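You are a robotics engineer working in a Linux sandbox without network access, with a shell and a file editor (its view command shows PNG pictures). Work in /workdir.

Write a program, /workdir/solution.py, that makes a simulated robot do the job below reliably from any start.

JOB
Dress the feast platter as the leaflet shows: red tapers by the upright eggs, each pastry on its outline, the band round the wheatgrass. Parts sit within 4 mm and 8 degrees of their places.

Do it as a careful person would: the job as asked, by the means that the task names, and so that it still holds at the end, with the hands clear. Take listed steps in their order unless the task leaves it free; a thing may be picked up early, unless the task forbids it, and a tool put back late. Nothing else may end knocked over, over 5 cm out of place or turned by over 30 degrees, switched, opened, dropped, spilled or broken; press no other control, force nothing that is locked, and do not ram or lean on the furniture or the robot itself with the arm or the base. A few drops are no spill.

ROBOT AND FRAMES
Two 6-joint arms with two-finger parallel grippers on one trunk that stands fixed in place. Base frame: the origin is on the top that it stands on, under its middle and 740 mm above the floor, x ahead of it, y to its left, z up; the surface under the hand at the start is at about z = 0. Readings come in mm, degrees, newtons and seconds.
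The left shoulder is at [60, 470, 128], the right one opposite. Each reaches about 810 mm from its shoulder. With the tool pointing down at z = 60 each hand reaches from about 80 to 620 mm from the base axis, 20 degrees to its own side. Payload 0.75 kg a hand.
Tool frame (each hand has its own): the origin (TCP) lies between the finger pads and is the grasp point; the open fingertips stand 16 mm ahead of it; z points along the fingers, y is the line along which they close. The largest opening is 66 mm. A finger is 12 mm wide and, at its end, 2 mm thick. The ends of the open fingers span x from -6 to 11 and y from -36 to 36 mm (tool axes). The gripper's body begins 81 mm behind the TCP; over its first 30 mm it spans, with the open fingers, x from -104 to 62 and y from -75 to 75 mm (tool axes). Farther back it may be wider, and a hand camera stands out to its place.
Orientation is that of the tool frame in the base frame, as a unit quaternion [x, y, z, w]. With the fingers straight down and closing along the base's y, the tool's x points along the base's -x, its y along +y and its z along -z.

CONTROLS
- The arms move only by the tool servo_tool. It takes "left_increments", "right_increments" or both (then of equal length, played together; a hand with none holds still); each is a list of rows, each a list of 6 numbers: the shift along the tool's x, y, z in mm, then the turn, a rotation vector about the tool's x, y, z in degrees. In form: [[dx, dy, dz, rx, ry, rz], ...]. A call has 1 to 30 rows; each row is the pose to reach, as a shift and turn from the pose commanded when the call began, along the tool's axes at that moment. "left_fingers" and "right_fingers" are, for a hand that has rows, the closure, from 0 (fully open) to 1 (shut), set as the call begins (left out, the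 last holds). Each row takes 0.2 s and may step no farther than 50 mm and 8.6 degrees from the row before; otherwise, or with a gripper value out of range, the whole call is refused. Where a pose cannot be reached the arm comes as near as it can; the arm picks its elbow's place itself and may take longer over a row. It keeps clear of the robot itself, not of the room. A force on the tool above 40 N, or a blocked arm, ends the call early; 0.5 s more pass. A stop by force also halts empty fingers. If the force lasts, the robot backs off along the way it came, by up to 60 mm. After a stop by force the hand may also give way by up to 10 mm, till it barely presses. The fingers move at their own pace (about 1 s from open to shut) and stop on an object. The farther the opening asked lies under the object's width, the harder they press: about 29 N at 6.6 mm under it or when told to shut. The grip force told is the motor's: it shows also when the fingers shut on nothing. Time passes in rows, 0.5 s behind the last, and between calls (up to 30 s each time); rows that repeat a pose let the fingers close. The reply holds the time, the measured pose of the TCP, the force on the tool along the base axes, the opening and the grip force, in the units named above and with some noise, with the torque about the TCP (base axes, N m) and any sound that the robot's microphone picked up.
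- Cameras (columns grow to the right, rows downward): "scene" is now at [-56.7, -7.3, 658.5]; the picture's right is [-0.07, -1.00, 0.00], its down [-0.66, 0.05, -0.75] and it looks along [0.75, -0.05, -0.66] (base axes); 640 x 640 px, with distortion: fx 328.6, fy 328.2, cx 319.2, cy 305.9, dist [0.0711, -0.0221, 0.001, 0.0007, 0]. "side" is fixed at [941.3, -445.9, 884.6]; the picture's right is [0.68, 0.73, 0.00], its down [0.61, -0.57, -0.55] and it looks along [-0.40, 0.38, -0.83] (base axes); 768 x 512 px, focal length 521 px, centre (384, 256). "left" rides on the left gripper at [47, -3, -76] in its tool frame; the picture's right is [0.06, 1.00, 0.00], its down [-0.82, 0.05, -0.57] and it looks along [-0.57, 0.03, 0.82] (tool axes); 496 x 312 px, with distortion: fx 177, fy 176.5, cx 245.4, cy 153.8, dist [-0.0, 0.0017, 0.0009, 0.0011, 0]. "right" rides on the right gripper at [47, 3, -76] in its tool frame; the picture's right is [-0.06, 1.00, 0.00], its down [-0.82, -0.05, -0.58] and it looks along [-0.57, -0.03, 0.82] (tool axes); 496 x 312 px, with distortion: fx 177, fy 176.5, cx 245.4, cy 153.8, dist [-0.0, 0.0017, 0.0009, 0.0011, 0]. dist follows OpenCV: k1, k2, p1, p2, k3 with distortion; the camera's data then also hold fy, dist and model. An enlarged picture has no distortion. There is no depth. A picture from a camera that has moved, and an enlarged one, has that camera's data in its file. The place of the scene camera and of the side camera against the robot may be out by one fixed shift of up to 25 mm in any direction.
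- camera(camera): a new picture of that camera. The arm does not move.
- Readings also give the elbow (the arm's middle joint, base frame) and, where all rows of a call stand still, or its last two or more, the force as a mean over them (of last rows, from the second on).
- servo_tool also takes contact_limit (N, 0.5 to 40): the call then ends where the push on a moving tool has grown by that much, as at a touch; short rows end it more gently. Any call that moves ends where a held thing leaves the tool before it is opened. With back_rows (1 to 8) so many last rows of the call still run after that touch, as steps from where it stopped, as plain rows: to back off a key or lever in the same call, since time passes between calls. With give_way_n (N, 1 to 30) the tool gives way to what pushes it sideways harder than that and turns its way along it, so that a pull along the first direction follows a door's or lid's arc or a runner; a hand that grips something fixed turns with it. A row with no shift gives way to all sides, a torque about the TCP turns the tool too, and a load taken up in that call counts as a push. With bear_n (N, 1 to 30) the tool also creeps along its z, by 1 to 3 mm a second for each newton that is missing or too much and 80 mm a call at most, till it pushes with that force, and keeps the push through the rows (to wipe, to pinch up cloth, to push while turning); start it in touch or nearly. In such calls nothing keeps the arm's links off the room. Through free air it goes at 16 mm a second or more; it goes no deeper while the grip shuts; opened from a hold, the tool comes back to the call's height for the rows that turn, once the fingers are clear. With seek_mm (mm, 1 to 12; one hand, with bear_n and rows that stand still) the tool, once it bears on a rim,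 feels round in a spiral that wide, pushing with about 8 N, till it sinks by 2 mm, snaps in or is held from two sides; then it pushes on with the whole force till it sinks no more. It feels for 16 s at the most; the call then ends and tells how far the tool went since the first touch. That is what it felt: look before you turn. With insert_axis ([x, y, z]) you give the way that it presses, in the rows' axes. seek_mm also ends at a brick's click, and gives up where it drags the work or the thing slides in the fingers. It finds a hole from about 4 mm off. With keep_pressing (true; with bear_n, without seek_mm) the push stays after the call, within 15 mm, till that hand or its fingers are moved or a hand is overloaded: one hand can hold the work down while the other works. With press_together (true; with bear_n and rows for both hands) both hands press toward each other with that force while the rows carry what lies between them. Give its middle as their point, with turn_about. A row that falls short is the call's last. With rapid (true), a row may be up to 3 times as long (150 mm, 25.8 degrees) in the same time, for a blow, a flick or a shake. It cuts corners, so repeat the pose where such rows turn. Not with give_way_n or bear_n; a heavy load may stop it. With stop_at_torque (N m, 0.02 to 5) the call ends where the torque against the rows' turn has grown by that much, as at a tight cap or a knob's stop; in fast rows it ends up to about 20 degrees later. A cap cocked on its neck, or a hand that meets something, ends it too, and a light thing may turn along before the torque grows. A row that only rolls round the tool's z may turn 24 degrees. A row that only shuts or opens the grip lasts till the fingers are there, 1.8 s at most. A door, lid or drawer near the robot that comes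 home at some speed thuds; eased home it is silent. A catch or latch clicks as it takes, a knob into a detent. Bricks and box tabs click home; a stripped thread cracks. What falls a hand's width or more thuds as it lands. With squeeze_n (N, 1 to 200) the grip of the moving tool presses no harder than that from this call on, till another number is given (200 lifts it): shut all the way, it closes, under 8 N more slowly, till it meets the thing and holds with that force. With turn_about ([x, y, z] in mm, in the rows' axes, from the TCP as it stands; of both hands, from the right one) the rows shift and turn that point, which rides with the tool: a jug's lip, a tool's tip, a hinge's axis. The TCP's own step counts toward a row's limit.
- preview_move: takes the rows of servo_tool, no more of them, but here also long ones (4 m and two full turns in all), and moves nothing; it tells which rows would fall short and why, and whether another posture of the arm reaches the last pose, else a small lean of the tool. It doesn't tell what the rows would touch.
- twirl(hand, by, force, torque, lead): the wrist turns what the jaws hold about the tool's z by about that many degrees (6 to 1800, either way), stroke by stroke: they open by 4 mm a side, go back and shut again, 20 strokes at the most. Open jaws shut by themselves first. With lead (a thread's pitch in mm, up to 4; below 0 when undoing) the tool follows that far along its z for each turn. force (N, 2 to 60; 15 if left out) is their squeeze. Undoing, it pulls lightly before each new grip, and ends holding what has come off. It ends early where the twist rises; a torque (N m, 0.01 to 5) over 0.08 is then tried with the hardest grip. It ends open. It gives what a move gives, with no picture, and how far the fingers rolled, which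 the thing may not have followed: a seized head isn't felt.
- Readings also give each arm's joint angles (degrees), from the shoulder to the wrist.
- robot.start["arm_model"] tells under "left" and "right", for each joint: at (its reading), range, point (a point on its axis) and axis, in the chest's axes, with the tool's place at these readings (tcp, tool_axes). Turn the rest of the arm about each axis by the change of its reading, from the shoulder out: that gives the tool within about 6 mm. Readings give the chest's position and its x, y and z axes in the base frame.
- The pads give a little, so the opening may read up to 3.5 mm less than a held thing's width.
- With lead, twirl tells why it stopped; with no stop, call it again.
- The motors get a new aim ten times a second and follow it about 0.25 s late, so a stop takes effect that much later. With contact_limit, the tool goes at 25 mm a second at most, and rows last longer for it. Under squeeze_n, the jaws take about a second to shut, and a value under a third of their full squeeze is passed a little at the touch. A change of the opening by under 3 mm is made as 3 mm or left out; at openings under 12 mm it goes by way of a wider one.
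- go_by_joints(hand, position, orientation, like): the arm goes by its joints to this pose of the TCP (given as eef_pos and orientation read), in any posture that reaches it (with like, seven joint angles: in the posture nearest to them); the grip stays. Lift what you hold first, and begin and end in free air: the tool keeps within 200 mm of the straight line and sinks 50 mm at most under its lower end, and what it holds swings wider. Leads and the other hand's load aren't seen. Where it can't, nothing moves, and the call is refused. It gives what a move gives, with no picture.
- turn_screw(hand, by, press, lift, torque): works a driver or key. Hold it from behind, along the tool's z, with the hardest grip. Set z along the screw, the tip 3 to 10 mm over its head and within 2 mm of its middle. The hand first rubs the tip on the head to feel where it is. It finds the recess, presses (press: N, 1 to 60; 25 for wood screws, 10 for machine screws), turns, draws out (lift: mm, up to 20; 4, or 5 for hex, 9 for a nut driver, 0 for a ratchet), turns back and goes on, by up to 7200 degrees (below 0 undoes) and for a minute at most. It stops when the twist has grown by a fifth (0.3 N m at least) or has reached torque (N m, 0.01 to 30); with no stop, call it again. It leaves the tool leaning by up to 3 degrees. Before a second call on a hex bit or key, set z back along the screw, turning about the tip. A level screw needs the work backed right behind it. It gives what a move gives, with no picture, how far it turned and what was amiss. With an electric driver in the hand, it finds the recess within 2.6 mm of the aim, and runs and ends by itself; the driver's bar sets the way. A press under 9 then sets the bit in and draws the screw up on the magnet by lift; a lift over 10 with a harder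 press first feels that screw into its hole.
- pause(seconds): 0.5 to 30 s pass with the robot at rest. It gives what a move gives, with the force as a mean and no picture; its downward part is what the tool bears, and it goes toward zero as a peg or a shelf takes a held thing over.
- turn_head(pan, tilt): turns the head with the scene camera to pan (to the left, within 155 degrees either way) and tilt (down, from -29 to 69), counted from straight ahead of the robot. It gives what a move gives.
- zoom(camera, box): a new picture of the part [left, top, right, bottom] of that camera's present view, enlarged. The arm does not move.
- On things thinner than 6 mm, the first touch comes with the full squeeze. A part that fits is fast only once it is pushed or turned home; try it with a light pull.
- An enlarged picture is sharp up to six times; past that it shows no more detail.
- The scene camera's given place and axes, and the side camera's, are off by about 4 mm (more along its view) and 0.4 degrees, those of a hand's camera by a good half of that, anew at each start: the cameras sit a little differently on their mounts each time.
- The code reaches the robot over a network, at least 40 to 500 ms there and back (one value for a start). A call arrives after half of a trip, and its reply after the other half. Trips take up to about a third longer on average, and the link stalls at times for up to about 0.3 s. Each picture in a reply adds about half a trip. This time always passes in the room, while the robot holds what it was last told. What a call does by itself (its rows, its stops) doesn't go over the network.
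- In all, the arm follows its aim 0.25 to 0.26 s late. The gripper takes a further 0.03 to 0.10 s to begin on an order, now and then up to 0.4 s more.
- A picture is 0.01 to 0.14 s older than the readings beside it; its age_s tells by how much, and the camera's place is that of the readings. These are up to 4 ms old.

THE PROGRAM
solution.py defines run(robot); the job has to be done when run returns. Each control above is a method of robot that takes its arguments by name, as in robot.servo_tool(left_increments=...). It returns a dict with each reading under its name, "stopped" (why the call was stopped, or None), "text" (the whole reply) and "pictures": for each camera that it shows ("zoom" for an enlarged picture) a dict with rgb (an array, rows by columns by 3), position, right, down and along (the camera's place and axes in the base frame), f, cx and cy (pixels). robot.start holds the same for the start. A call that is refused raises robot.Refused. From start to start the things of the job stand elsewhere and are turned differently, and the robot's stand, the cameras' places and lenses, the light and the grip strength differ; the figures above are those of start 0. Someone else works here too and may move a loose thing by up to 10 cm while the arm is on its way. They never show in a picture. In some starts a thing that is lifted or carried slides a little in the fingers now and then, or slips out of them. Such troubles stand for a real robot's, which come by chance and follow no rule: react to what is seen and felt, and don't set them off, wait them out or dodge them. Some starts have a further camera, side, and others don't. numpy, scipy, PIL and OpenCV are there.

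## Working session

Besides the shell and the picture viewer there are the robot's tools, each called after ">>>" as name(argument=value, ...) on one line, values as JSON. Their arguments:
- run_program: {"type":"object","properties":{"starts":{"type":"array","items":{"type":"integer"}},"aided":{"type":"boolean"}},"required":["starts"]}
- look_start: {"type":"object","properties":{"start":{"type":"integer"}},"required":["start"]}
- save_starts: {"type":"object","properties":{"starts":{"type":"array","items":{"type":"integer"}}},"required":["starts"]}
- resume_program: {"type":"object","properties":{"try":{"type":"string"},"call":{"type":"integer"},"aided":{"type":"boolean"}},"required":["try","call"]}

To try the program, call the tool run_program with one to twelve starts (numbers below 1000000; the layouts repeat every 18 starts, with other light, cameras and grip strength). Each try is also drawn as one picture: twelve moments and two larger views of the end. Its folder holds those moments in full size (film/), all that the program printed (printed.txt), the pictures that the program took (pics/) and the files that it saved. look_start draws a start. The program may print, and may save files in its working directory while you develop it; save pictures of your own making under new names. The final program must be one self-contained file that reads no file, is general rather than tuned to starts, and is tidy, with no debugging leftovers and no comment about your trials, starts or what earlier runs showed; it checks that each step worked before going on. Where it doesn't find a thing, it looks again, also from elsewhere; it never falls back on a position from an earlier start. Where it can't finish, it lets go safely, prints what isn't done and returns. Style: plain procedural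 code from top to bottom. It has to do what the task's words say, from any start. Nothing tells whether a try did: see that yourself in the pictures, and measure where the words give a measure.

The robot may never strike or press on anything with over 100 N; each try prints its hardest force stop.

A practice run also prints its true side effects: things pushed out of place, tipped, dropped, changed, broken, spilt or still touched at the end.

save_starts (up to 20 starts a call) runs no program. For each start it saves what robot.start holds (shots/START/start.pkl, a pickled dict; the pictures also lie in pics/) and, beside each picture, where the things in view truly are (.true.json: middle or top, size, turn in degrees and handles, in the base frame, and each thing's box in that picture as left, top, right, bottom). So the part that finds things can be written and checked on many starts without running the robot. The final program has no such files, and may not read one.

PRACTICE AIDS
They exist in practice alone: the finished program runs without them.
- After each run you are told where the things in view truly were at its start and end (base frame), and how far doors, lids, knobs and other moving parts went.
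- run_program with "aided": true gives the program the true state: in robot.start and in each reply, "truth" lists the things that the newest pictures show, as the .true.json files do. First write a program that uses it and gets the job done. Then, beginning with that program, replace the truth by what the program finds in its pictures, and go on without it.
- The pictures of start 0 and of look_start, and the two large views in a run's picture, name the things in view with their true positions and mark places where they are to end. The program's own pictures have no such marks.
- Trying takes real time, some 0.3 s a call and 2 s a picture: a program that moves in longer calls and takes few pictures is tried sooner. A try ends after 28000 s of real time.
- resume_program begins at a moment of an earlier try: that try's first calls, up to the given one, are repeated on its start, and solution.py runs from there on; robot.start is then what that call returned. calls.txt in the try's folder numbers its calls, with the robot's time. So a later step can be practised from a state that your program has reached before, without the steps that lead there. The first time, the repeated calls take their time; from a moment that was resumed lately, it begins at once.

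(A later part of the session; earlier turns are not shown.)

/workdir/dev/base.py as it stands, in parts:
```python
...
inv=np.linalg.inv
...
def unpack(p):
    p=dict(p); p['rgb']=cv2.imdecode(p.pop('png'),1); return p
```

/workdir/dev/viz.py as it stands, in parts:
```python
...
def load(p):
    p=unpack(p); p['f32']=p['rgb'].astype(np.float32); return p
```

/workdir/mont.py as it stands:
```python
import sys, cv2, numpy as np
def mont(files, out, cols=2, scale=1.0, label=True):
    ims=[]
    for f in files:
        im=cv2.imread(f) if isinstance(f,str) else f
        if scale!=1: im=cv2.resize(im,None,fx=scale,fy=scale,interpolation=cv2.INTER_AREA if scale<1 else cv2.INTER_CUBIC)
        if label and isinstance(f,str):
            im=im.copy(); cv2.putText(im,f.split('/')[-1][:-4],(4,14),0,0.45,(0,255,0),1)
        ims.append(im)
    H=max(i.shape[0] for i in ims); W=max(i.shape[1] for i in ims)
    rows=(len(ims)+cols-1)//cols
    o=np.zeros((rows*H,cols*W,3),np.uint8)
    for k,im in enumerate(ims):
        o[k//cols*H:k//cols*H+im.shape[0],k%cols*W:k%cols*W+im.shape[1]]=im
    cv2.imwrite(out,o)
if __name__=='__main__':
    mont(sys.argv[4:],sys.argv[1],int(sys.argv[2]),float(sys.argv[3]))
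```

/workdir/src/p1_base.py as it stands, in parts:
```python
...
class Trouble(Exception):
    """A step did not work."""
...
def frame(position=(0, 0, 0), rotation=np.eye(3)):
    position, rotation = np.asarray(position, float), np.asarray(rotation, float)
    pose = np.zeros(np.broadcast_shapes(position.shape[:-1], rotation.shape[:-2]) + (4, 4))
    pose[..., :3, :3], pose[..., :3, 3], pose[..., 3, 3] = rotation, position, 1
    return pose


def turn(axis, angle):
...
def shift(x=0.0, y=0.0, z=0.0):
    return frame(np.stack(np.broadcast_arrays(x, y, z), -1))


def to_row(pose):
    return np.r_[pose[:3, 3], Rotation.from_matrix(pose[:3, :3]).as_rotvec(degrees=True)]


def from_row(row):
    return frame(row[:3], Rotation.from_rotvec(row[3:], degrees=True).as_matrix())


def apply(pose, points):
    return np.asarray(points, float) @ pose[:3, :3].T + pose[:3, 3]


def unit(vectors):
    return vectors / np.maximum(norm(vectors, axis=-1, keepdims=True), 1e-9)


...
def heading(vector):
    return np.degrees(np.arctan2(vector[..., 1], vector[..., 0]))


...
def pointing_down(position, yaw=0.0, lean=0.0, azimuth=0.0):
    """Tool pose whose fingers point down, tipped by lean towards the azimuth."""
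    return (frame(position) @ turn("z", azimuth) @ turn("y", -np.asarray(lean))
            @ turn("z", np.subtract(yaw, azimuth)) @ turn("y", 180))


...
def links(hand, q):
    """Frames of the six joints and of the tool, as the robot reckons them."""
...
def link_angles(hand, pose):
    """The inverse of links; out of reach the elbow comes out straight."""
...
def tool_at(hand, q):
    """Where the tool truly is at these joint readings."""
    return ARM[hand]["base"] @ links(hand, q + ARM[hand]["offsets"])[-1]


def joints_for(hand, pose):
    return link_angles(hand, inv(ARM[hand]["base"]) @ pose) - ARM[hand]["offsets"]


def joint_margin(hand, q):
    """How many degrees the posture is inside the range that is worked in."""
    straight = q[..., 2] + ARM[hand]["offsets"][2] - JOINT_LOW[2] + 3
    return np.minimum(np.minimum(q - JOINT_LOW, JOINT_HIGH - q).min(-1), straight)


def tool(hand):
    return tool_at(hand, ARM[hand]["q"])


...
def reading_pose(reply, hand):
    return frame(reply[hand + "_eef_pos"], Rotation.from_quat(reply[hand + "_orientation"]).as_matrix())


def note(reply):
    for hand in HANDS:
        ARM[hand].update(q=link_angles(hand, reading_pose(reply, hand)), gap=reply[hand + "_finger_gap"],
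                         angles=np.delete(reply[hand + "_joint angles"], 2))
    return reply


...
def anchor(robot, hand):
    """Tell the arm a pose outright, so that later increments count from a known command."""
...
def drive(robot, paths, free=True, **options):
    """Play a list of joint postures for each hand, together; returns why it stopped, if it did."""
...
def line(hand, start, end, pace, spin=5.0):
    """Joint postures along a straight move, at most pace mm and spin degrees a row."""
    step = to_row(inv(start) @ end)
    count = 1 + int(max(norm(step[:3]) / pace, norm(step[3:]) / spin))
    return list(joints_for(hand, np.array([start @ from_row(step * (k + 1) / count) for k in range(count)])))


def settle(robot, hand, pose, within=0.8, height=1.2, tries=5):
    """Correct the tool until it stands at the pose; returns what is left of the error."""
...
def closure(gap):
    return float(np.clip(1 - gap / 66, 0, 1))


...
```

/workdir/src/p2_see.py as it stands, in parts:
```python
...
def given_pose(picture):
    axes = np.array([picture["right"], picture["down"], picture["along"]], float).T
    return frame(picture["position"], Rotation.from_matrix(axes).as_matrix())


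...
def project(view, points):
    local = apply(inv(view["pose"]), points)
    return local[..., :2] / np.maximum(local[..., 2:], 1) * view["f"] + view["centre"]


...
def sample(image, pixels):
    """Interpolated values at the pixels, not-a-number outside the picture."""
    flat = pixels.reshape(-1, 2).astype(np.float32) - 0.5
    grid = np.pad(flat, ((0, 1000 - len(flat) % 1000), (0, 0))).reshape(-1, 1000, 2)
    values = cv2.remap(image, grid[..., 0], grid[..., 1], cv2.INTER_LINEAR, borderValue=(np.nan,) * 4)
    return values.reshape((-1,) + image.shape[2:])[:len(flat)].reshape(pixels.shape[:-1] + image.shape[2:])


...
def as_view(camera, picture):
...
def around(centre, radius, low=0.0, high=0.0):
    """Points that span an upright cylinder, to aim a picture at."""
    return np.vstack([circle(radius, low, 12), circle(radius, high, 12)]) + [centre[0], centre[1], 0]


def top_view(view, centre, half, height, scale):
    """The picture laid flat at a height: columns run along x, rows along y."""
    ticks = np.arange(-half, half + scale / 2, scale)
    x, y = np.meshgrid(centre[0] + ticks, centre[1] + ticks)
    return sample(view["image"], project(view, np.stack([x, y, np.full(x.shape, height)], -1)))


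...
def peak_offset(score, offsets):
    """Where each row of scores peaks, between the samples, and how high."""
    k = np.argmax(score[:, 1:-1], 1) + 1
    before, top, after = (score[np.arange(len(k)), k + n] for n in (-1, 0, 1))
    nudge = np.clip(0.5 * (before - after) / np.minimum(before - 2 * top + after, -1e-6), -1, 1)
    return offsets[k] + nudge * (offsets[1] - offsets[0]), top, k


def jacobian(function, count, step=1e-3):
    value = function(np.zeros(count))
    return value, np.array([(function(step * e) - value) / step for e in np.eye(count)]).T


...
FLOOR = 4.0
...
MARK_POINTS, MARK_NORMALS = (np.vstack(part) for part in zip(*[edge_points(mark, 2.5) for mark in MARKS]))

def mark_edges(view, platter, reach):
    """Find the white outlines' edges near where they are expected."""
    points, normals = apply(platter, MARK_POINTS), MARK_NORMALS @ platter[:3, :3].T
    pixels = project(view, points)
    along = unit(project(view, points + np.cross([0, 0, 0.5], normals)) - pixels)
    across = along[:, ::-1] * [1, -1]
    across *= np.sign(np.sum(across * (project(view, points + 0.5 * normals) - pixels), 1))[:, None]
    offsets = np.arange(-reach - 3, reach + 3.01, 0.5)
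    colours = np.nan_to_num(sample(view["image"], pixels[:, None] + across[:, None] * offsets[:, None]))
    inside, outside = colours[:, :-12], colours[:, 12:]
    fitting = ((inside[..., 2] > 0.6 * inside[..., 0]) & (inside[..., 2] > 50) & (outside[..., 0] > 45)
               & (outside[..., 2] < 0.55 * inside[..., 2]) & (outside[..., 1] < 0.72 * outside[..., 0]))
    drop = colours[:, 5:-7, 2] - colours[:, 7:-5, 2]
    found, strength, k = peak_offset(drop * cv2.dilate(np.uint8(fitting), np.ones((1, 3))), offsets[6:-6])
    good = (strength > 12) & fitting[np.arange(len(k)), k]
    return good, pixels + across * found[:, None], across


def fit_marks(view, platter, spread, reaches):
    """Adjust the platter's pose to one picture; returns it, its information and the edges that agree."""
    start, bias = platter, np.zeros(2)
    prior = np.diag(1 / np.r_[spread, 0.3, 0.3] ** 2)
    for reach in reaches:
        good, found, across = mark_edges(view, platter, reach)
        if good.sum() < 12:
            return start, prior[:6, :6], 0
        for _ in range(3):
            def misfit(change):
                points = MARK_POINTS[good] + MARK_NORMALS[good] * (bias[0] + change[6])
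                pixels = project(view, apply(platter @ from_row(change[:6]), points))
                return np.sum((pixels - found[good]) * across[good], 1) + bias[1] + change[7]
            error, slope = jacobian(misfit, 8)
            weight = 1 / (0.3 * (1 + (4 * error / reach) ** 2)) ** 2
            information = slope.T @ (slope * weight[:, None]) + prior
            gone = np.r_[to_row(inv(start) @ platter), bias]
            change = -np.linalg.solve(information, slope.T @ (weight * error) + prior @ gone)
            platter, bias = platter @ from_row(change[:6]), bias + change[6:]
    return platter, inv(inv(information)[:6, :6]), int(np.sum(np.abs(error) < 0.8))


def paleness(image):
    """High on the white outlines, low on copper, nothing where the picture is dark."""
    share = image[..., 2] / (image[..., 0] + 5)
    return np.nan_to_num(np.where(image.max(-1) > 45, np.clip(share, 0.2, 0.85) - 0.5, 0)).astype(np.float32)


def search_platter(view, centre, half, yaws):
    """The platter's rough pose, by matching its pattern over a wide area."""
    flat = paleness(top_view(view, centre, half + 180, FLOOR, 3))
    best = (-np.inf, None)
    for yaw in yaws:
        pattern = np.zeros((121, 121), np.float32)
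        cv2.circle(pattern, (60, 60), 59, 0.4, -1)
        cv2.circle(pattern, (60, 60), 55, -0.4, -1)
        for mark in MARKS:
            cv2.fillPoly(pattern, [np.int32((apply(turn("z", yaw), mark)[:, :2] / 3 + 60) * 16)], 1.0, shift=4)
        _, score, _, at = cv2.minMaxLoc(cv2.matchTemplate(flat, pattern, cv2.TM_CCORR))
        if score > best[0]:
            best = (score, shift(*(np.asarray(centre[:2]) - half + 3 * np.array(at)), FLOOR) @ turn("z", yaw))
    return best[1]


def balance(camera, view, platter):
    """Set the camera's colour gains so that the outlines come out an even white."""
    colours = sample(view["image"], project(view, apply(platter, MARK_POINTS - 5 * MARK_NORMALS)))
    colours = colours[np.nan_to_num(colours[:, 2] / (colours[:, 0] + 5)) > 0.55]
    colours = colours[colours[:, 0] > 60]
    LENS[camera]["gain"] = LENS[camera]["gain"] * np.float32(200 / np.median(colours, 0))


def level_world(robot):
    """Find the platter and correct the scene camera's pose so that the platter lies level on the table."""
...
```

```bash
cd /workdir && cat > src/p5_calib.py <<'E'


# ---------------------------------------------------------------- calibrating the arms

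PARK = {hand: pointing_down([260, -520 * SIDE[hand], 260]) for hand in HANDS}
VIEWPOINTS = np.array([[-14, 28, 48, -29, 95, -64], [-7, -4, 110, 9, 34, -118], [-8, 22, 84, -39, 30, -70],
                       [-18, 39, 51, 38, 101, -30], [-35, 2, 114, 60, 53, -11], [-6, 22, 72, 10, 98, 16],
                       [-2, 22, 85, 46, 33, 74], [-13, 49, 36, 48, 80, 134], [-43, 11, 89, 41, 72, 156]], float)
ARM_DOUBT = np.r_[[3] * 6, 15, 15, 3, 0.6, 0.6, 0.6, 1.5, 1.5, 5, 0.25, 0.25, 0.25]


def take_stock(robot):
    for store in (ARM, LENS, WORLD):
        store.clear()
    for camera in ("scene",) + HANDS:
        LENS[camera] = dict(robot.start["pictures"][camera], gain=np.ones(3, np.float32))
    WORLD.update(scene=given_pose(LENS["scene"]), things=[], boards=[], leaflet=None)
    for hand in HANDS:
        ARM[hand] = dict(sent=reading_pose(robot.start, hand), held=None, lag=np.c_[np.zeros(6), -SAG, FRICTION],
                         lag_spread=np.tile(np.diag([0.1, 0.2, 0.1]) ** 2, (6, 1, 1)),
                         given_mount=inv(reading_pose(robot.start, hand)) @ given_pose(LENS[hand]))
        set_errors(hand, np.zeros(18))
    note(robot.start)


def set_errors(hand, errors):
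    ARM[hand].update(offsets=errors[:6], mount=ARM[hand]["given_mount"] @ from_row(errors[12:]),
                     base=frame(SHOULDER[hand]) @ from_row(errors[6:12]) @ frame(-SHOULDER[hand]))


def fit_arm(hand, sightings):
    """Fit joint offsets, base and camera mount to the platter poses seen; returns each sighting's misfit."""
    errors, trust = np.zeros(18), np.ones(len(sightings))

    def misfit(change):
        set_errors(hand, errors + change)
        return np.concatenate([root @ to_row(inv(seen) @ inv(tool_at(hand, q) @ ARM[hand]["mount"]) @ WORLD["platter"])
                               for q, seen, root in sightings])

    for turn_of_fit in range(7):
        error, slope = jacobian(misfit, 18)
        sizes = norm(error.reshape(-1, 6), axis=1)
        if turn_of_fit > 2:
            trust = 1 / (1 + (sizes / 4) ** 2)
        weight = np.repeat(trust, 6)
        errors = errors - np.linalg.solve(slope.T @ (slope * weight[:, None]) + np.diag(ARM_DOUBT ** -2.0),
                                          slope.T @ (weight * error) + errors / ARM_DOUBT ** 2)
    set_errors(hand, errors)
    return sizes


def sight_platter(robot, hand, first):
    """The platter's pose in the hand camera, or nothing where too little of it shows."""
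    view, platter = look(robot, hand), WORLD["platter"]
    yaw = heading(platter[:3, 0])
    guesses = [platter, search_platter(view, platter[:3, 3], 75, yaw + np.arange(-12, 13, 2))]
    fits = [fit_marks(view, guess, [20, 20, 20, 5, 5, 5], (16, 12, 8, 6, 4, 3, 2)) for guess in guesses]
    seen, information, count = max(fits, key=lambda fit: fit[2])
    if count < 120:
        return []
    if first:
        balance(hand, view, seen)
    spread = 9 * inv(information) + np.diag([0.15] * 3 + [0.04] * 3) ** 2
    return [(view["q"], inv(view["pose"]) @ seen, np.linalg.cholesky(inv(spread)).T)]


def calibrate(robot, hand):
    """Look at the platter from many postures to learn where this hand truly is."""
    for _ in range(3):
        sightings, before = [], WORLD["platter"]
        facing = SIDE[hand] * heading(before[:3, 3] - SHOULDER[hand])
        for viewpoint in VIEWPOINTS:
            q = viewpoint + [min(facing, 52), 0, 0, 0, 0, 0] - ARM[hand]["offsets"]
            if travel(robot, hand, tool_at(hand, q), must=False):
                sightings += sight_platter(robot, hand, not sightings)
            if sightings:
                sizes = fit_arm(hand, sightings)
        travel(robot, hand, PARK[hand])
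        find_platter(robot)
        if sightings and np.sum(sizes < 4) >= 5 and norm(to_row(inv(before) @ WORLD["platter"])) < 1.5:
            return
    raise Trouble(f"the {hand} arm could not be calibrated")
E
cat > /tmp/a.py <<'E'
import sys,pickle,time; sys.path[:0]=['/workdir/dev','/workdir']
exec(''.join(open(f'/workdir/src/{n}.py').read() for n in ('p1_base','p2_see','p5_calib')))
from base import unpack
np.set_printoptions(precision=2,suppress=True,linewidth=190)
res=pickle.load(open('/tmp/pnp3.pkl','rb'))
class R: pass
for S,yaw in ((2,0),(7,3)):
    d=pickle.load(open(f'/workdir/runs/003_start{S}/data.pkl','rb'))
    r=R(); r.start=dict(d['start'],pictures={k:unpack(v) for k,v in d['startpics'].items()}); take_stock(r)
    WORLD['platter']=shift(*d['truth'][0]['centre'][:2],4)@turn('z',yaw)
    for h in HANDS:
        G=[]; bad=0; t=time.time()
        for l in res[S,h,0]:
            look=lambda robot,h:as_view(h,unpack(d['shots'][l['i']]['pic']))
            s=sight_platter(r,h,not G)
            if s and norm(to_row(s[0][1]@inv(WORLD['platter'])@l['C'])[:3])<3: G+=s
            else: bad+=1; print('bad',l['i'],len(s))
        print(S,h,len(G),bad,(time.time()-t)/len(G),LENS[h]['gain'])
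        print(fit_arm(h,G)); print(ARM[h]['offsets'],to_row(ARM[h]['base']),to_row(inv(ARM[h]['given_mount'])@ARM[h]['mount']))
        Q=np.array([joints_for(h,pointing_down([x,-SIDE[h]*y,30],SIDE[h]*30,20,SIDE[h]*30)) for x in (400,620) for y in (50,250,430)]); full=tool_at(h,Q)
        pickle.dump(ARM,open(f'/tmp/arm{S}.pkl','wb')); keep=dict(ARM[h]); E=[]
        for k in range(5):
            fit_arm(h,G[k::5]); E.append((tool_at(h,Q)-full)[:,:3,3])
        print('subset rms',np.sqrt(np.mean(np.square(E),(0,1)))); ARM[h]=keep
    pickle.dump(ARM,open(f'/tmp/arm{S}.pkl','wb'))
E
python3 /tmp/a.py
```

```text
bad 3 0
bad 7 1
bad 13 0
bad 17 0
bad 25 0
bad 27 0
bad 29 0
bad 39 0
bad 50 1
bad 56 1
bad 57 1
bad 58 1
bad 59 1
2 left 39 13 0.07691906660031049 [0.91 0.98 1.08]
[1.08 1.47 1.98 0.94 0.67 1.32 0.95 0.79 0.96 0.84 2.79 0.89 0.96 0.74 0.86 0.97 1.86 8.34 1.81 1.1  1.69 0.73 0.96 1.08 1.09 0.94 1.33 1.09 0.82 0.68 0.74 1.6  1.17 1.1  0.78 1.3  0.71
 0.86 1.25]
[ 0.52  0.24 -0.19 -1.97  0.56 -3.04] [ 0.6  -1.94 -0.55 -0.19  0.01 -0.02] [ 2.32 -0.17 -9.95  0.07 -0.02 -0.06]
subset rms [0.37 0.45 0.68]
2 right 60 0 0.06114400227864583 [1.1  1.14 1.28]
[2.01 1.51 1.94 1.45 0.98 1.92 1.58 1.6  2.11 0.86 0.46 1.   0.82 1.04 1.31 1.45 1.39 1.57 1.13 1.1  1.16 1.04 0.9  0.92 1.57 1.79 1.73 1.08 1.23 0.82 1.14 1.49 1.31 1.42 1.66 1.13 1.
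 1.43 0.72 0.78 1.25 2.17 1.63 0.88 1.14 1.28 1.57 2.09 1.24 1.24 0.55 1.1  1.74 0.69 2.01 1.78 1.2  1.67 0.66 0.54]
[ 0.17  0.31 -0.67 -0.69  0.06 -1.35] [-2.54  1.16 -1.81  0.03  0.05  0.01] [-1.25 -0.17 -1.18  0.18 -0.13 -0.07]
subset rms [0.23 0.2  0.29]
bad 52 0
7 left 59 1 0.060369507741119904 [1.21 1.23 1.29]
[1.49 1.31 1.79 2.56 0.96 1.98 1.7  1.1  1.57 1.03 1.69 1.63 1.36 1.3  1.91 0.77 2.15 1.44 1.45 1.69 1.23 1.14 0.71 0.74 1.06 2.24 1.94 1.82 1.52 0.92 0.65 2.58 2.69 2.57 1.43 1.39 2.77
 1.4  1.8  3.74 2.83 1.44 1.61 1.79 0.56 0.64 1.11 0.8  1.1  2.06 2.06 1.81 1.22 1.63 1.39 1.14 0.81 1.3  0.98]
[-0.99  0.66  0.18  3.44  0.23 -0.41] [ 4.04  2.33 -0.41 -0.2  -0.72  0.04] [-0.65  1.84 -0.48  0.12 -0.07 -0.03]
subset rms [0.13 0.17 0.2 ]
7 right 60 0 0.05896977583567301 [1.23 1.28 1.36]
[0.84 1.41 1.58 1.45 1.78 1.23 1.88 1.35 1.49 0.57 0.87 1.37 0.65 1.14 0.71 1.72 0.57 1.36 1.07 1.39 1.31 1.25 0.97 0.61 1.52 1.81 1.27 0.73 1.2  1.89 1.12 1.3  1.06 0.66 1.1  0.56 1.44
 1.18 0.48 1.45 1.43 1.24 1.5  0.88 1.35 1.25 0.87 1.09 0.57 0.79 2.24 1.54 1.36 1.7  1.58 1.96 1.36 1.64 2.64 1.86]
[-0.31 -0.03 -0.38  0.86 -0.92  0.95] [-5.41 -0.79 -0.13  0.09  0.35 -0.01] [-0.37  1.53  0.17  0.16  0.14  0.11]
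subset rms [0.12 0.17 0.28]
```

```bash
cd /workdir && cat > /tmp/a.py <<'E'
import sys,pickle,time; sys.path[:0]=['/workdir/dev','/workdir']
exec(''.join(open(f'/workdir/src/{n}.py').read() for n in ('p1_base','p2_see','p5_calib')))
from base import unpack
from mont import mont
res=pickle.load(open('/tmp/pnp3.pkl','rb'))
d=pickle.load(open(f'/workdir/runs/003_start2/data.pkl','rb'))
mont([unpack(d['shots'][i]['pic'])['rgb'][...,::-1] for i in (3,7,13,25,50,57)],'pics/a.png',3)
E
python3 /tmp/a.py
```

```text
(no output)
```

View /workdir/pics/a.png

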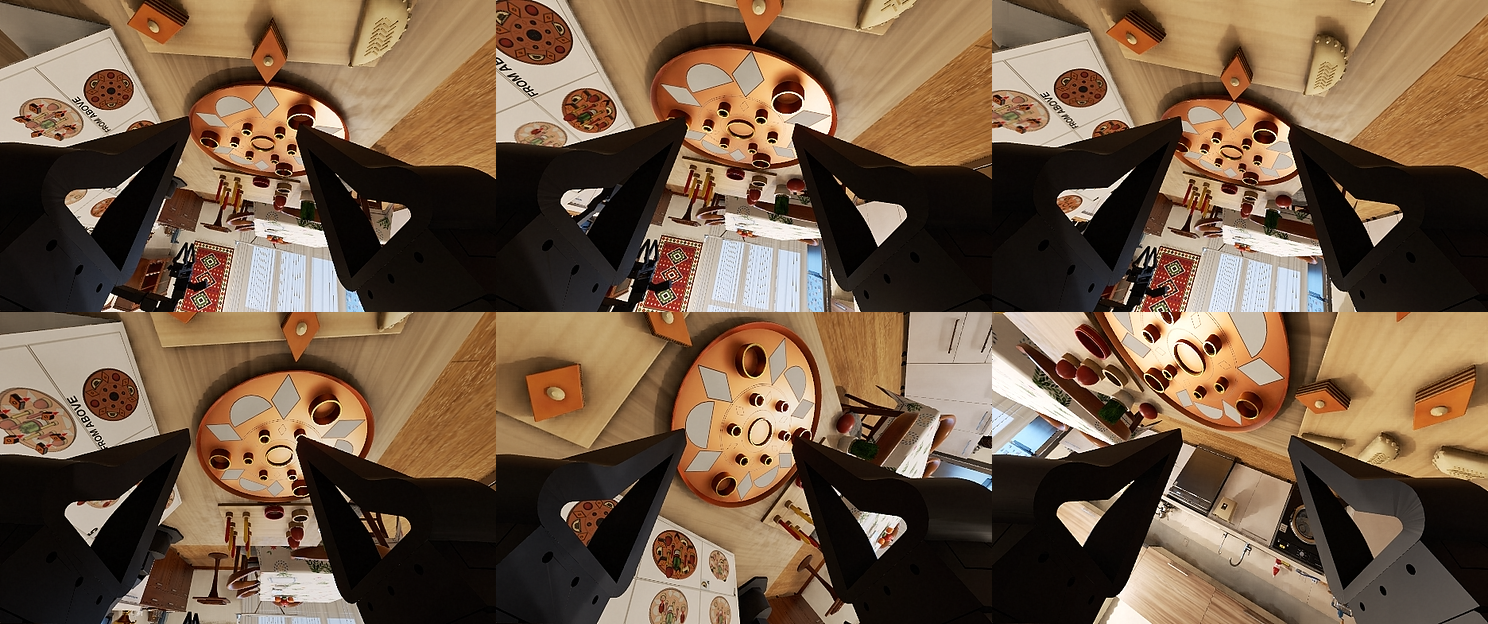

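```bash
cd /workdir && python3 - <<'E'
import re
s=open('src/p2_see.py').read()
old=s[s.index("    inside, outside = colours[:, :-12]"):s.index("    return good, pixels + across")]
new='''    warm, lit = warmth(colours), colours[..., 0] > 45
    step = warm[:, 12:] - warm[:, :-12]
    fitting = (warm[:, :-12] < 0.2) & (step > 0.09) & lit[:, :-12] & lit[:, 12:]
    drop = colours[:, 5:-7, 2] - colours[:, 7:-5, 2]
    found, strength, k = peak_offset(drop * cv2.dilate(np.uint8(fitting), np.ones((1, 3))), offsets[6:-6])
    good = (strength > 12) & fitting[np.arange(len(k)), k]
'''
s=s.replace(old,new)
old=s[s.index("def paleness"):s.index("    best = (-np.inf, None)")]
new='''def search_platter(view, centre, half, yaws):
    """The platter's rough pose, by matching its pattern over a wide area."""
    image = np.nan_to_num(top_view(view, centre, half + 180, FLOOR, 3))
    lit, warm = np.float32(image[..., 0] > 45), np.clip(warmth(image), 0.03, 0.55)
    weight = cv2.GaussianBlur(lit, (0, 0), 9) + 1e-3
    flat = lit * (cv2.GaussianBlur(warm * lit, (0, 0), 9) / weight - warm)
    flat /= np.sqrt(cv2.GaussianBlur(flat ** 2, (0, 0), 9) / weight) + 0.05
'''
s=s.replace(old,new)
s=s.replace('''def mark_edges(''','''def warmth(colours):
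    """Nought on white and grey, high on copper."""
    return (colours[..., 0] - colours[..., 2]) / (colours[..., 0] + colours[..., 2] + 10)


def mark_edges(''')
s=s.replace('''    colours = colours[np.nan_to_num(colours[:, 2] / (colours[:, 0] + 5)) > 0.55]
    colours = colours[colours[:, 0] > 60]
''','''    colours = colours[(warmth(colours) < 0.25) & (colours[:, 0] > 60)]
''')
open('src/p2_see.py','w').write(s)
s=open('src/p5_calib.py').read()
s=s.replace('''    view, platter = look(robot, hand), WORLD["platter"]
''','''    platter = WORLD["platter"]
    view = look(robot, hand, around(platter[:3, 3], 220 if first else 175))
''')
open('src/p5_calib.py','w').write(s)
E
cat > /tmp/a.py <<'E'
import sys,pickle,time; sys.path[:0]=['/workdir/dev','/workdir']
exec(''.join(open(f'/workdir/src/{n}.py').read() for n in ('p1_base','p2_see','p5_calib')))
from base import unpack
np.set_printoptions(precision=2,suppress=True,linewidth=190)
res=pickle.load(open('/tmp/pnp3.pkl','rb'))
class R: pass
for S,yaw in ((2,0),(7,3)):
    d=pickle.load(open(f'/workdir/runs/003_start{S}/data.pkl','rb'))
    r=R(); r.start=dict(d['start'],pictures={k:unpack(v) for k,v in d['startpics'].items()}); take_stock(r)
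    WORLD['platter']=shift(*d['truth'][0]['centre'][:2],4)@turn('z',yaw)
    for h in HANDS:
        G=[]; bad=[]; t=time.time()
        for i,sh in enumerate(d['shots']):
            if sh['h']!=h: continue
            look=lambda robot,h,pts:as_view(h,unpack(sh['pic']))
            s=sight_platter(r,h,not G); G+=s
            if not s: bad.append(i)
        z=fit_arm(h,G); print(S,h,len(G),bad,np.median(z),np.sort(z)[-6:]); print(ARM[h]['offsets'],to_row(ARM[h]['base']),to_row(inv(ARM[h]['given_mount'])@ARM[h]['mount']))
    pickle.dump(ARM,open(f'/tmp/arm{S}.pkl','wb'))
E
python3 /tmp/a.py
```

```text
2 left 60 [] 1.6436620000664952 [ 2.41  2.49  2.62  2.67  3.25 10.19]
[ 0.55 -0.33 -0.06 -1.97  0.53 -3.  ] [ 0.28 -1.12 -3.36  0.22  0.28 -0.02] [ 2.33 -0.34 -9.57  0.07 -0.03 -0.07]
2 right 60 [] 1.2796726197244719 [2.06 2.2  2.24 2.28 2.42 3.33]
[ 0.17  0.31 -0.67 -0.69  0.06 -1.35] [-2.54  1.16 -1.84  0.02  0.05  0.01] [-1.25 -0.18 -1.18  0.18 -0.13 -0.07]
7 left 60 [] 1.9363210640461195 [3.35 3.41 3.45 3.49 4.13 5.7 ]
[-0.99  0.53  0.17  3.42  0.25 -0.4 ] [ 3.88  2.5  -0.73 -0.14 -0.6   0.04] [-0.68  1.73 -0.44  0.1  -0.07 -0.02]
7 right 60 [] 1.4258499488905843 [2.12 2.13 2.19 2.19 2.35 2.38]
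[-0.31  0.   -0.39  0.86 -0.9   0.95] [-5.4  -0.68 -0.27  0.08  0.32 -0.01] [-0.4   1.56  0.19  0.16  0.14  0.12]
```

```bash
cd /workdir && python3 - <<'E'
s=open('src/p2_see.py').read()
s=s.replace('''    return good, pixels + across * found[:, None], across
''','''    glare = colours[np.arange(len(k)), k + 12, 2] / (colours[np.arange(len(k)), k, 2] + 1)
    return good, pixels + across * found[:, None], across, np.clip(glare, 0, 1.2)
''')
s=s.replace("start, bias = platter, np.zeros(2)","start, bias = platter, np.zeros(3)")
s=s.replace("np.r_[spread, 0.3, 0.3]","np.r_[spread, 0.3, 0.3, 1.0]")
s=s.replace("good, found, across = mark_edges","good, found, across, glare = mark_edges")
s=s.replace('''                points = MARK_POINTS[good] + MARK_NORMALS[good] * (bias[0] + change[6])
                pixels = project(view, apply(platter @ from_row(change[:6]), points))
                return np.sum((pixels - found[good]) * across[good], 1) + bias[1] + change[7]
            error, slope = jacobian(misfit, 8)''','''                wider, blur, shine = bias + change[6:]
                pixels = project(view, apply(platter @ from_row(change[:6]), MARK_POINTS + wider * MARK_NORMALS))
                return (np.sum((pixels - found) * across, 1) + blur + shine * glare)[good]
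            error, slope = jacobian(misfit, 9)''')
open('src/p2_see.py','w').write(s)
E
python3 /tmp/a.py
```

```text
2 left 60 [] 1.1929898775462187 [ 2.11  2.35  2.59  2.63 10.17 11.93]
[ 0.53 -0.29 -0.06 -1.98  0.53 -3.01] [ 0.11 -1.37 -3.09  0.23  0.26 -0.02] [ 2.31 -0.44 -9.62  0.05 -0.03 -0.06]
2 right 60 [] 1.1281730147818338 [1.76 1.78 1.86 1.93 1.97 2.29]
[ 0.17  0.3  -0.66 -0.69  0.05 -1.34] [-2.53  1.14 -1.91  0.03  0.03  0.01] [-1.24 -0.16 -1.15  0.18 -0.13 -0.07]
7 left 60 [] 1.3184249515428093 [2.08 2.22 2.79 2.79 3.72 5.5 ]
[-1.    0.68  0.18  3.44  0.22 -0.42] [ 3.96  2.26 -0.21 -0.18 -0.73  0.04] [-0.64  1.78 -0.53  0.1  -0.07 -0.03]
7 right 60 [] 1.2481206076453883 [1.82 1.82 1.88 1.97 2.3  2.33]
[-0.32 -0.01 -0.38  0.86 -0.91  0.95] [-5.46 -0.7  -0.22  0.07  0.31 -0.01] [-0.37  1.53  0.16  0.16  0.14  0.11]
```

```bash
cd /workdir && cat > dev/lib.py <<'E'
import sys,pickle,time,glob,json,os; sys.path[:0]=['/workdir/dev','/workdir']
import numpy as np
SRC=''.join(open(f).read() for f in sorted(glob.glob('/workdir/src/p*.py')))
exec(compile(SRC,'SRC','exec'))
open('/tmp/SRC.py','w').write(SRC)
from base import unpack
from mont import mont
np.set_printoptions(precision=2,suppress=True,linewidth=190)
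class R: pass
E
cat > /tmp/a.py <<'E'
exec(open('/workdir/dev/lib.py').read())
xs,ys,zs=np.arange(-115,70,1.5),np.arange(-85,85.1,1.5),np.arange(-200,22,1.5)
G=np.stack(np.meshgrid(xs,ys,zs,indexing='ij'),-1).reshape(-1,3).astype(np.float32)
out=np.zeros(len(G)); n=0
for S,yaw in ((2,0),(7,3)):
    d0=pickle.load(open(f'/workdir/runs/003_start{S}/data.pkl','rb')); d=pickle.load(open(f'/workdir/runs/004_start{S}/data.pkl','rb'))
    P=shift(*d0['truth'][0]['centre'][:2],4)@turn('z',yaw); ARM.update(pickle.load(open(f'/tmp/arm{S}.pkl','rb'))); cams={}
    for cam,i in (('scene',0),('side',9)):
        p=unpack(d0['fixed'][i][1]); LENS['scene']=dict(gain=np.ones(3,np.float32)); WORLD['scene']=given_pose(p); v=as_view('scene',p)
        F,H,c=fit_marks(v,search_platter(v,P[:3,3],60,range(-9,10,3)),[10,10,20,1,1,3],(16,10,6,3,2,2)); cams[cam]=P@inv(F)@v['pose']
    for cam,r,p in d['fixed'][:16]:
        WORLD['scene']=cams[cam]; v=as_view('scene',unpack(p)); T=tool_at('right',link_angles('right',reading_pose(r,'right')))
        im=cv2.GaussianBlur(v['image'],(0,0),.8); bg=np.float32((im[...,0]>75)&(warmth(im)>0.12)|(im[...,0]>150))
        out+=np.nan_to_num(sample(bg,project(v,apply(T,G))))>.5; n+=1
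V=(out<=1).reshape(len(xs),len(ys),len(zs)); np.save('/tmp/hull.npy',V)
def show(A,u,w,name):
    im=cv2.cvtColor(cv2.resize(np.uint8(255-np.where(A>0,60+195*np.minimum(A/30,1),0)).T,None,fx=5,fy=5,interpolation=0),cv2.COLOR_GRAY2BGR)
    for a in range(-200,200,20):
        if u[0]<=a<=u[-1]: x=int((a-u[0])/1.5*5+2); cv2.line(im,(x,0),(x,im.shape[0]),(0,160,255)); cv2.putText(im,str(a),(x+1,12),0,.4,(0,0,255))
        if w[0]<=a<=w[-1]: y=int((a-w[0])/1.5*5+2); cv2.line(im,(0,y),(im.shape[1],y),(0,160,255)); cv2.putText(im,str(a),(0,y-2),0,.4,(0,0,255))
    return im
cv2.imwrite('pics/a.png',np.hstack([show(V.sum(1),xs,zs,'xz'),show(V.sum(0),ys,zs,'yz')]))
for z in (15,12,8,4,0,-5,-10,-20,-30,-40,-50,-60,-70,-80,-90,-100):
    k=np.argmin(abs(zs-z)); s=''
    for m in (ys<-20,ys>20):
        i,j=np.nonzero(V[:,m,k]); s+=' x %.0f..%.0f y %.1f..%.1f |'%(xs[i].min(),xs[i].max(),ys[m][j].min(),ys[m][j].max()) if len(i) else ' - |'
    print(zs[k],s)
E
python3 /tmp/a.py
```

```text
14.5  x -1..8 y -34.0..-34.0 | x -1..8 y 33.5..35.0 |
11.5  x -2..10 y -35.5..-34.0 | x -2..8 y 33.5..35.0 |
8.5  x -4..10 y -37.0..-34.0 | x -4..10 y 35.0..38.0 |
4.0  x -6..11 y -38.5..-34.0 | x -6..11 y 35.0..39.5 |
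-0.5  x -7..11 y -41.5..-35.5 | x -7..11 y 35.0..42.5 |
-5.0  x -8..12 y -43.0..-35.5 | x -8..12 y 35.0..44.0 |
-9.5  x -10..12 y -46.0..-35.5 | x -10..14 y 36.5..47.0 |
-20.0  x -14..16 y -50.5..-37.0 | x -14..16 y 36.5..51.5 |
-30.5  x -19..18 y -56.5..-37.0 | x -19..22 y 38.0..54.5 |
-39.5  x -22..23 y -58.0..-38.5 | x -22..24 y 39.5..57.5 |
-50.0  x -25..28 y -59.5..-38.5 | x -26..28 y 39.5..59.0 |
-60.5  x -25..26 y -62.5..-37.0 | x -24..28 y 38.0..62.0 |
-69.5  x -24..20 y -71.5..-20.5 | x -24..22 y 21.5..72.5 |
-80.0  x -25..20 y -74.5..-20.5 | x -28..20 y 21.5..74.0 |
-90.5  x -36..29 y -74.5..-20.5 | x -31..28 y 21.5..74.0 |
-99.5  x -102..24 y -71.5..-20.5 | x -100..24 y 21.5..71.0 |
```

View /workdir/pics/a.png

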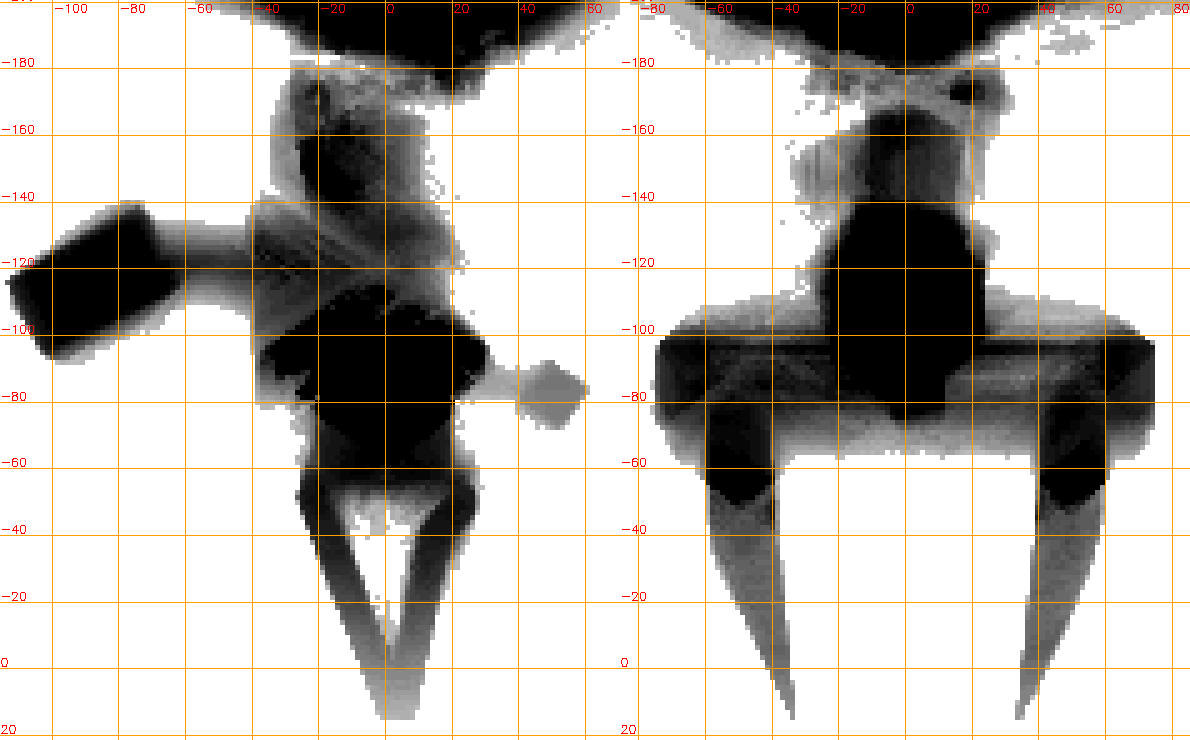

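```bash
cd /workdir
cat > src/p4_move.py <<'E'


# ---------------------------------------------------------------- keeping clear

def box(xs, ys, zs):
    return np.array(list(itertools.product(xs, ys, zs)), float)


def faces(corners):
    return np.unique(ConvexHull(corners).equations.round(3), axis=0)


TIP = np.array([3.0, 0, 16])
FINGER = np.vstack([box(xs, ys, [z]) for z, xs, ys in (
    (16, (-2, 9), (0, 2.5)), (-20, (-15, 17), (3.3, 18.5)), (-50, (-27, 29), (6, 27.5)), (-81, (-24, 24), (6, 29)))])
BODY = [box((-38, 32), (-75, 75), (-104, -80)), box((-114, -38), (-23, 23), (-141, -91)),
        box((32, 62), (-14, 14), (-94, -71)), box((-42, 26), (-30, 30), (-225, -104))]
FINGER_FACES, BODY_FACES = faces(FINGER), [faces(part) for part in BODY]
FINGER_EDGES = np.vstack([FINGER[:4] + (FINGER[4:8] - FINGER[:4]) * t for t in np.linspace(0, 1, 7)] + [FINGER[8:]])


def depth(points, planes):
    """Distance from a convex body, below nought inside it."""
    return np.max(points @ planes[:, :3].T + planes[:, 3], -1)


def ground(points, margin=0.0):
    """Height of the table, board or platter under the points."""
    height = np.where(norm(points[..., :2] - WORLD["platter"][:2, 3], axis=-1) < 163 + margin, FLOOR, 0.0)
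    for board in WORLD["boards"]:
        inside = np.all(np.abs(apply(inv(board["pose"]), points)[..., :2]) < board["half"] + margin, -1)
        height = np.where(inside, BOARD_TOP, height)
    return height


def near(balls, points, reach):
    low, high = points.min(0) - reach, points.max(0) + reach
    return balls[np.all((balls[:, :3] + balls[:, 3:] > low) & (balls[:, :3] - balls[:, 3:] < high), 1)]


def hand_room(pose, opening, balls):
    """Least distance from the gripper to the balls, and its least height above the ground."""
    local = (balls[:, :3] - pose[:3, 3]) @ pose[:3, :3]
    close = (np.abs(local[:, 1]) < 100 + balls[:, 3]) & (np.abs(local[:, 0] + 25) < 115 + balls[:, 3])
    local, radius = local[close], balls[close, 3]
    low = local[:, 2] > -105 - radius
    folded = np.c_[local[low, 0], np.abs(local[low, 1]) - opening / 2, local[low, 2]]
    room = np.min(depth(folded, FINGER_FACES) - radius[low], initial=25)
    high = local[:, 2] < -45 + radius
    for planes in BODY_FACES:
        room = np.min(depth(local[high], planes) - radius[high] - 2, initial=room)
    edge = FINGER_EDGES + [0, opening / 2, 0]
    points = apply(pose, np.vstack([edge, edge * [1, -1, 1], *BODY]))
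    return room, np.min(points[:, 2] - ground(points, 3))


def arm_room(hand, q, balls):
    """Least distance from the upper arm, elbow and forearm to the balls."""
    parts = [ARM[hand]["base"] @ part for part in links(hand, q + ARM[hand]["offsets"])]
    spine = np.vstack([apply(parts[1], [[0, 0, z] for z in (180, 240, 300)]),
                       apply(parts[2], [[0, 0, z] for z in range(0, 301, 30)])])
    balls = near(balls, spine, 70)
    return np.min(norm(spine[:, None] - balls[:, :3], axis=-1) - balls[:, 3] - 45, initial=25)


def load_room(pose, load, balls):
    """Least distance from a carried thing, given as balls in the tool frame, to the balls and the ground."""
    centres = apply(pose, load[:, :3])
    balls = near(balls, centres, 25 + load[:, 3].max())
    gaps = norm(centres[:, None] - balls[:, :3], axis=-1) - balls[:, 3] - load[:, 3:]
    return min(np.min(gaps, initial=25), np.min(centres[:, 2] - load[:, 3] - ground(centres, 8)))


def room_at(hand, q, opening, balls, load=None):
    pose = tool_at(hand, q)
    room = min(*hand_room(pose, opening, balls), arm_room(hand, q, balls))
    return room if load is None else min(room, load_room(pose, load, balls))


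def within_reach(hand, pose):
    """The pose, drawn towards the shoulder as far as needed to keep the elbow bent."""
    for _ in range(60):
        q = joints_for(hand, pose)
        if min(q[2], q[2] + ARM[hand]["offsets"][2]) > JOINT_LOW[2] - 2:
            break
        wrist = pose[:3, 3] - HAND_LENGTH * pose[:3, 2] - SHOULDER[hand]
        pose = frame(-2 * unit(wrist * [1, 1, 0])) @ pose
    return pose


def lifted(hand, pose, height):
    return within_reach(hand, shift(z=max(0.0, height - pose[2, 3])) @ pose)


def swing(hand, start, end, height, pace):
    """Postures of an eased move by the joints, the tool kept at or above the height."""
    a, b = joints_for(hand, start), joints_for(hand, end)
    steps = tool_at(hand, a + (b - a) * np.linspace(0, 1, 9)[:, None])
    steps = np.array([to_row(inv(p) @ q) for p, q in zip(steps, steps[1:])])
    count = 1 + int(11 * max(norm(steps[:, :3], axis=1).max() / pace, norm(steps[:, 3:], axis=1).max() / 7.5))
    shares = np.arange(1, count + 1) / count
    path = []
    for share in shares - 0.06 * np.sin(2 * np.pi * shares):
        plain = a + (b - a) * share
        raised = joints_for(hand, lifted(hand, tool_at(hand, plain), height))
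        path.append(raised if np.abs(raised - plain).max() < 40 and joint_margin(hand, raised) > -6 else plain)
    return path


def route(hand, goal, opening, balls, load):
    """Up, across and down to the goal, no higher than needed; nothing where no way is clear."""
    start, pace = tool(hand), 40 if load is None else 30
    ends = min(room_at(hand, q, opening, balls, load) for q in (ARM[hand]["q"], joints_for(hand, goal)))
    for needed in (12, 6):
        for height in np.arange(min(start[2, 3], goal[2, 3]), 330, 15):
            above, over = lifted(hand, start, height), lifted(hand, goal, height)
            across = swing(hand, above, over, height, pace)
            finer = [(a + b) / 2 for a, b in zip([joints_for(hand, above)] + across, across)] + across
            if any(room_at(hand, q, opening, balls, load) < needed for q in finer + [joints_for(hand, above)]):
                continue
            rise = line(hand, start, above, 20) if height > start[2, 3] + 1 else []
            sink = line(hand, over, goal, 15) if height > goal[2, 3] + 1 else []
            if all(room_at(hand, q, opening, balls, load) > min(ends - 2, 4) for q in rise + sink):
                return rise + rise[-1:] + across + across[-1:] * bool(sink) + sink
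    return None


def travel(robot, hand, goal, opening=None, must=True):
    """Take the hand, with what it holds, to the goal by a clear way."""
    arm = ARM[hand]
    options = {} if opening is None else {hand + "_fingers": closure(opening)}
    for _ in range(3):
        held = arm["held"]
        load = None if held is None else placed_balls(held["kind"], held["in_hand"])
        path = route(hand, goal, max(arm["gap"], opening or 0), obstacles(), load)
        if path is None:
            break
        stopped = drive(robot, {hand: path}, **options)
        if not stopped:
            return True
        if held is not None and not holding(hand):
            raise Trouble(f"the {held['kind']} slipped out")
        anchor(robot, hand)
    if must:
        raise Trouble(f"the {hand} hand found no clear way")
    return False
E
cat > src/p3_things.py <<'E'


BOARD_TOP = 10.0
def obstacles():
    return np.zeros((0, 4))

def find_platter(robot):
    view = look(robot, "scene", around(WORLD["platter"][:3, 3], 175))
    WORLD["platter"] = fit_marks(view, WORLD["platter"], [10, 10, 1e-3, 1e-3, 1e-3, 5], (8, 4, 2))[0]
E
cat > dev/hook_collect.py <<'E'

import pickle
def _pack(v):
    v=dict(v); g=LENS[v['camera']]['gain']; v['gain']=g; v['png']=cv2.imencode('.png',np.uint8(np.round(v.pop('image')/g)))[1]; return v
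def run(robot):
    np.set_printoptions(precision=2,suppress=True,linewidth=190)
    take_stock(robot); WORLD['platter']=shift(510,0,4)
    out=dict(truth=robot.start['truth'],scene=[],hand=[],start={k:v for k,v in robot.start.items() if k not in('pictures','truth')})
    for h in HANDS: travel(robot,h,PARK[h]); anchor(robot,h)
    level_world(robot); P=WORLD['platter']
    out['scene'].append(_pack(look(robot,'scene')))
    for c,r,lo,hi in [(P[:3,3],180,0,0),((530,330),250,0,30),((530,-330),250,0,100),((200,0),280,0,260)]+[((x,y),110,0,30) for x in (420,630) for y in (220,380,-260,-420)]:
        out['scene'].append(_pack(look(robot,'scene',around(c,r,lo,hi))))
    global fit_arm
    plain=fit_arm
    def fit_arm(hand,s):
        z=plain(hand,s); out['sight',hand]=s
        if len(s)>=7: print(hand,z)
        return z
    for h in HANDS:
        calibrate(robot,h); print(h,ARM[h]['offsets'],to_row(ARM[h]['base']),to_row(inv(ARM[h]['given_mount'])@ARM[h]['mount']),'\nlag',ARM[h]['lag'].T)
    off=np.r_[P[:2,3]-out['truth'][0]['centre'][:2],0]; out['off']=off
    todo=[('right',np.array(t['centre'])+off,t['name']) for i,t in enumerate(out['truth']) if i in (1,2,3,8,9,10,11)]
    todo+=[('left',np.array(t['centre'])+off,t['name']) for t in out['truth'][12:14]]+[('left',np.array(out['truth'][3]['centre'])*[1,1,0]+off+[x,y+435,20],'far') for x in (215,305) for y in (210,290,370)]
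    rng=np.random.default_rng(int(abs(P[0,3])*100))
    for h,c,name in todo:
        az=heading(c-SHOULDER[h])
        for k in range(200):
            T=pointing_down(np.r_[c[:2],0]+turn('z',az)[:3,:3]@[rng.uniform(-90,0),rng.uniform(-30,30),rng.uniform(140,160) if h=='right' else rng.uniform(70,110)],az+rng.uniform(-160,160),rng.uniform(0,45),az+rng.uniform(-50,50))
            l=apply(inv(T@ARM[h]['mount']),c); q=joints_for(h,T)
            if joint_margin(h,q)>0 and abs(l[0]/l[2])<.3 and -.55<l[1]/l[2]<0 and hand_room(T,66,np.zeros((0,4)))[1]>(122 if h=='right' else 50): break
        else: continue
        if h=='left' and tool('right')[1,3]>-500: travel(robot,'right',PARK['right'])
        if h=='left' and tool(h)[2,3]>200: travel(robot,h,within_reach(h,pointing_down([450,280,200])))
        travel(robot,h,T); e=tool(h)[:3,3]-T[:3,3]; t0=robot.pause(seconds=.5)['time']; e2=settle(robot,h,T); print(name,e,e2)
        out['hand'].append((name,c,_pack(look(robot,h,around(c,70 if name=='far' else 45,max(0,c[2]-50),c[2]+(50 if c[2]>45 else 25))))))
    out['ARM']=ARM; out['WORLD']=WORLD; out['LENS']={k:{a:b for a,b in v.items() if a!='rgb'} for k,v in LENS.items()}
    pickle.dump(out,open('data.pkl','wb'))
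E
cat > build.sh <<'E'
#!/bin/sh
# build.sh [hook ...]: solution.py = src/p*.py + hooks
cd /workdir; cat src/p*.py > solution.py; for h in "$@"; do cat dev/$h.py >> solution.py; done; python3 -m py_compile solution.py && wc -l solution.py
E
chmod +x build.sh; ./build.sh hook_collect
```

```text
736 solution.py
```

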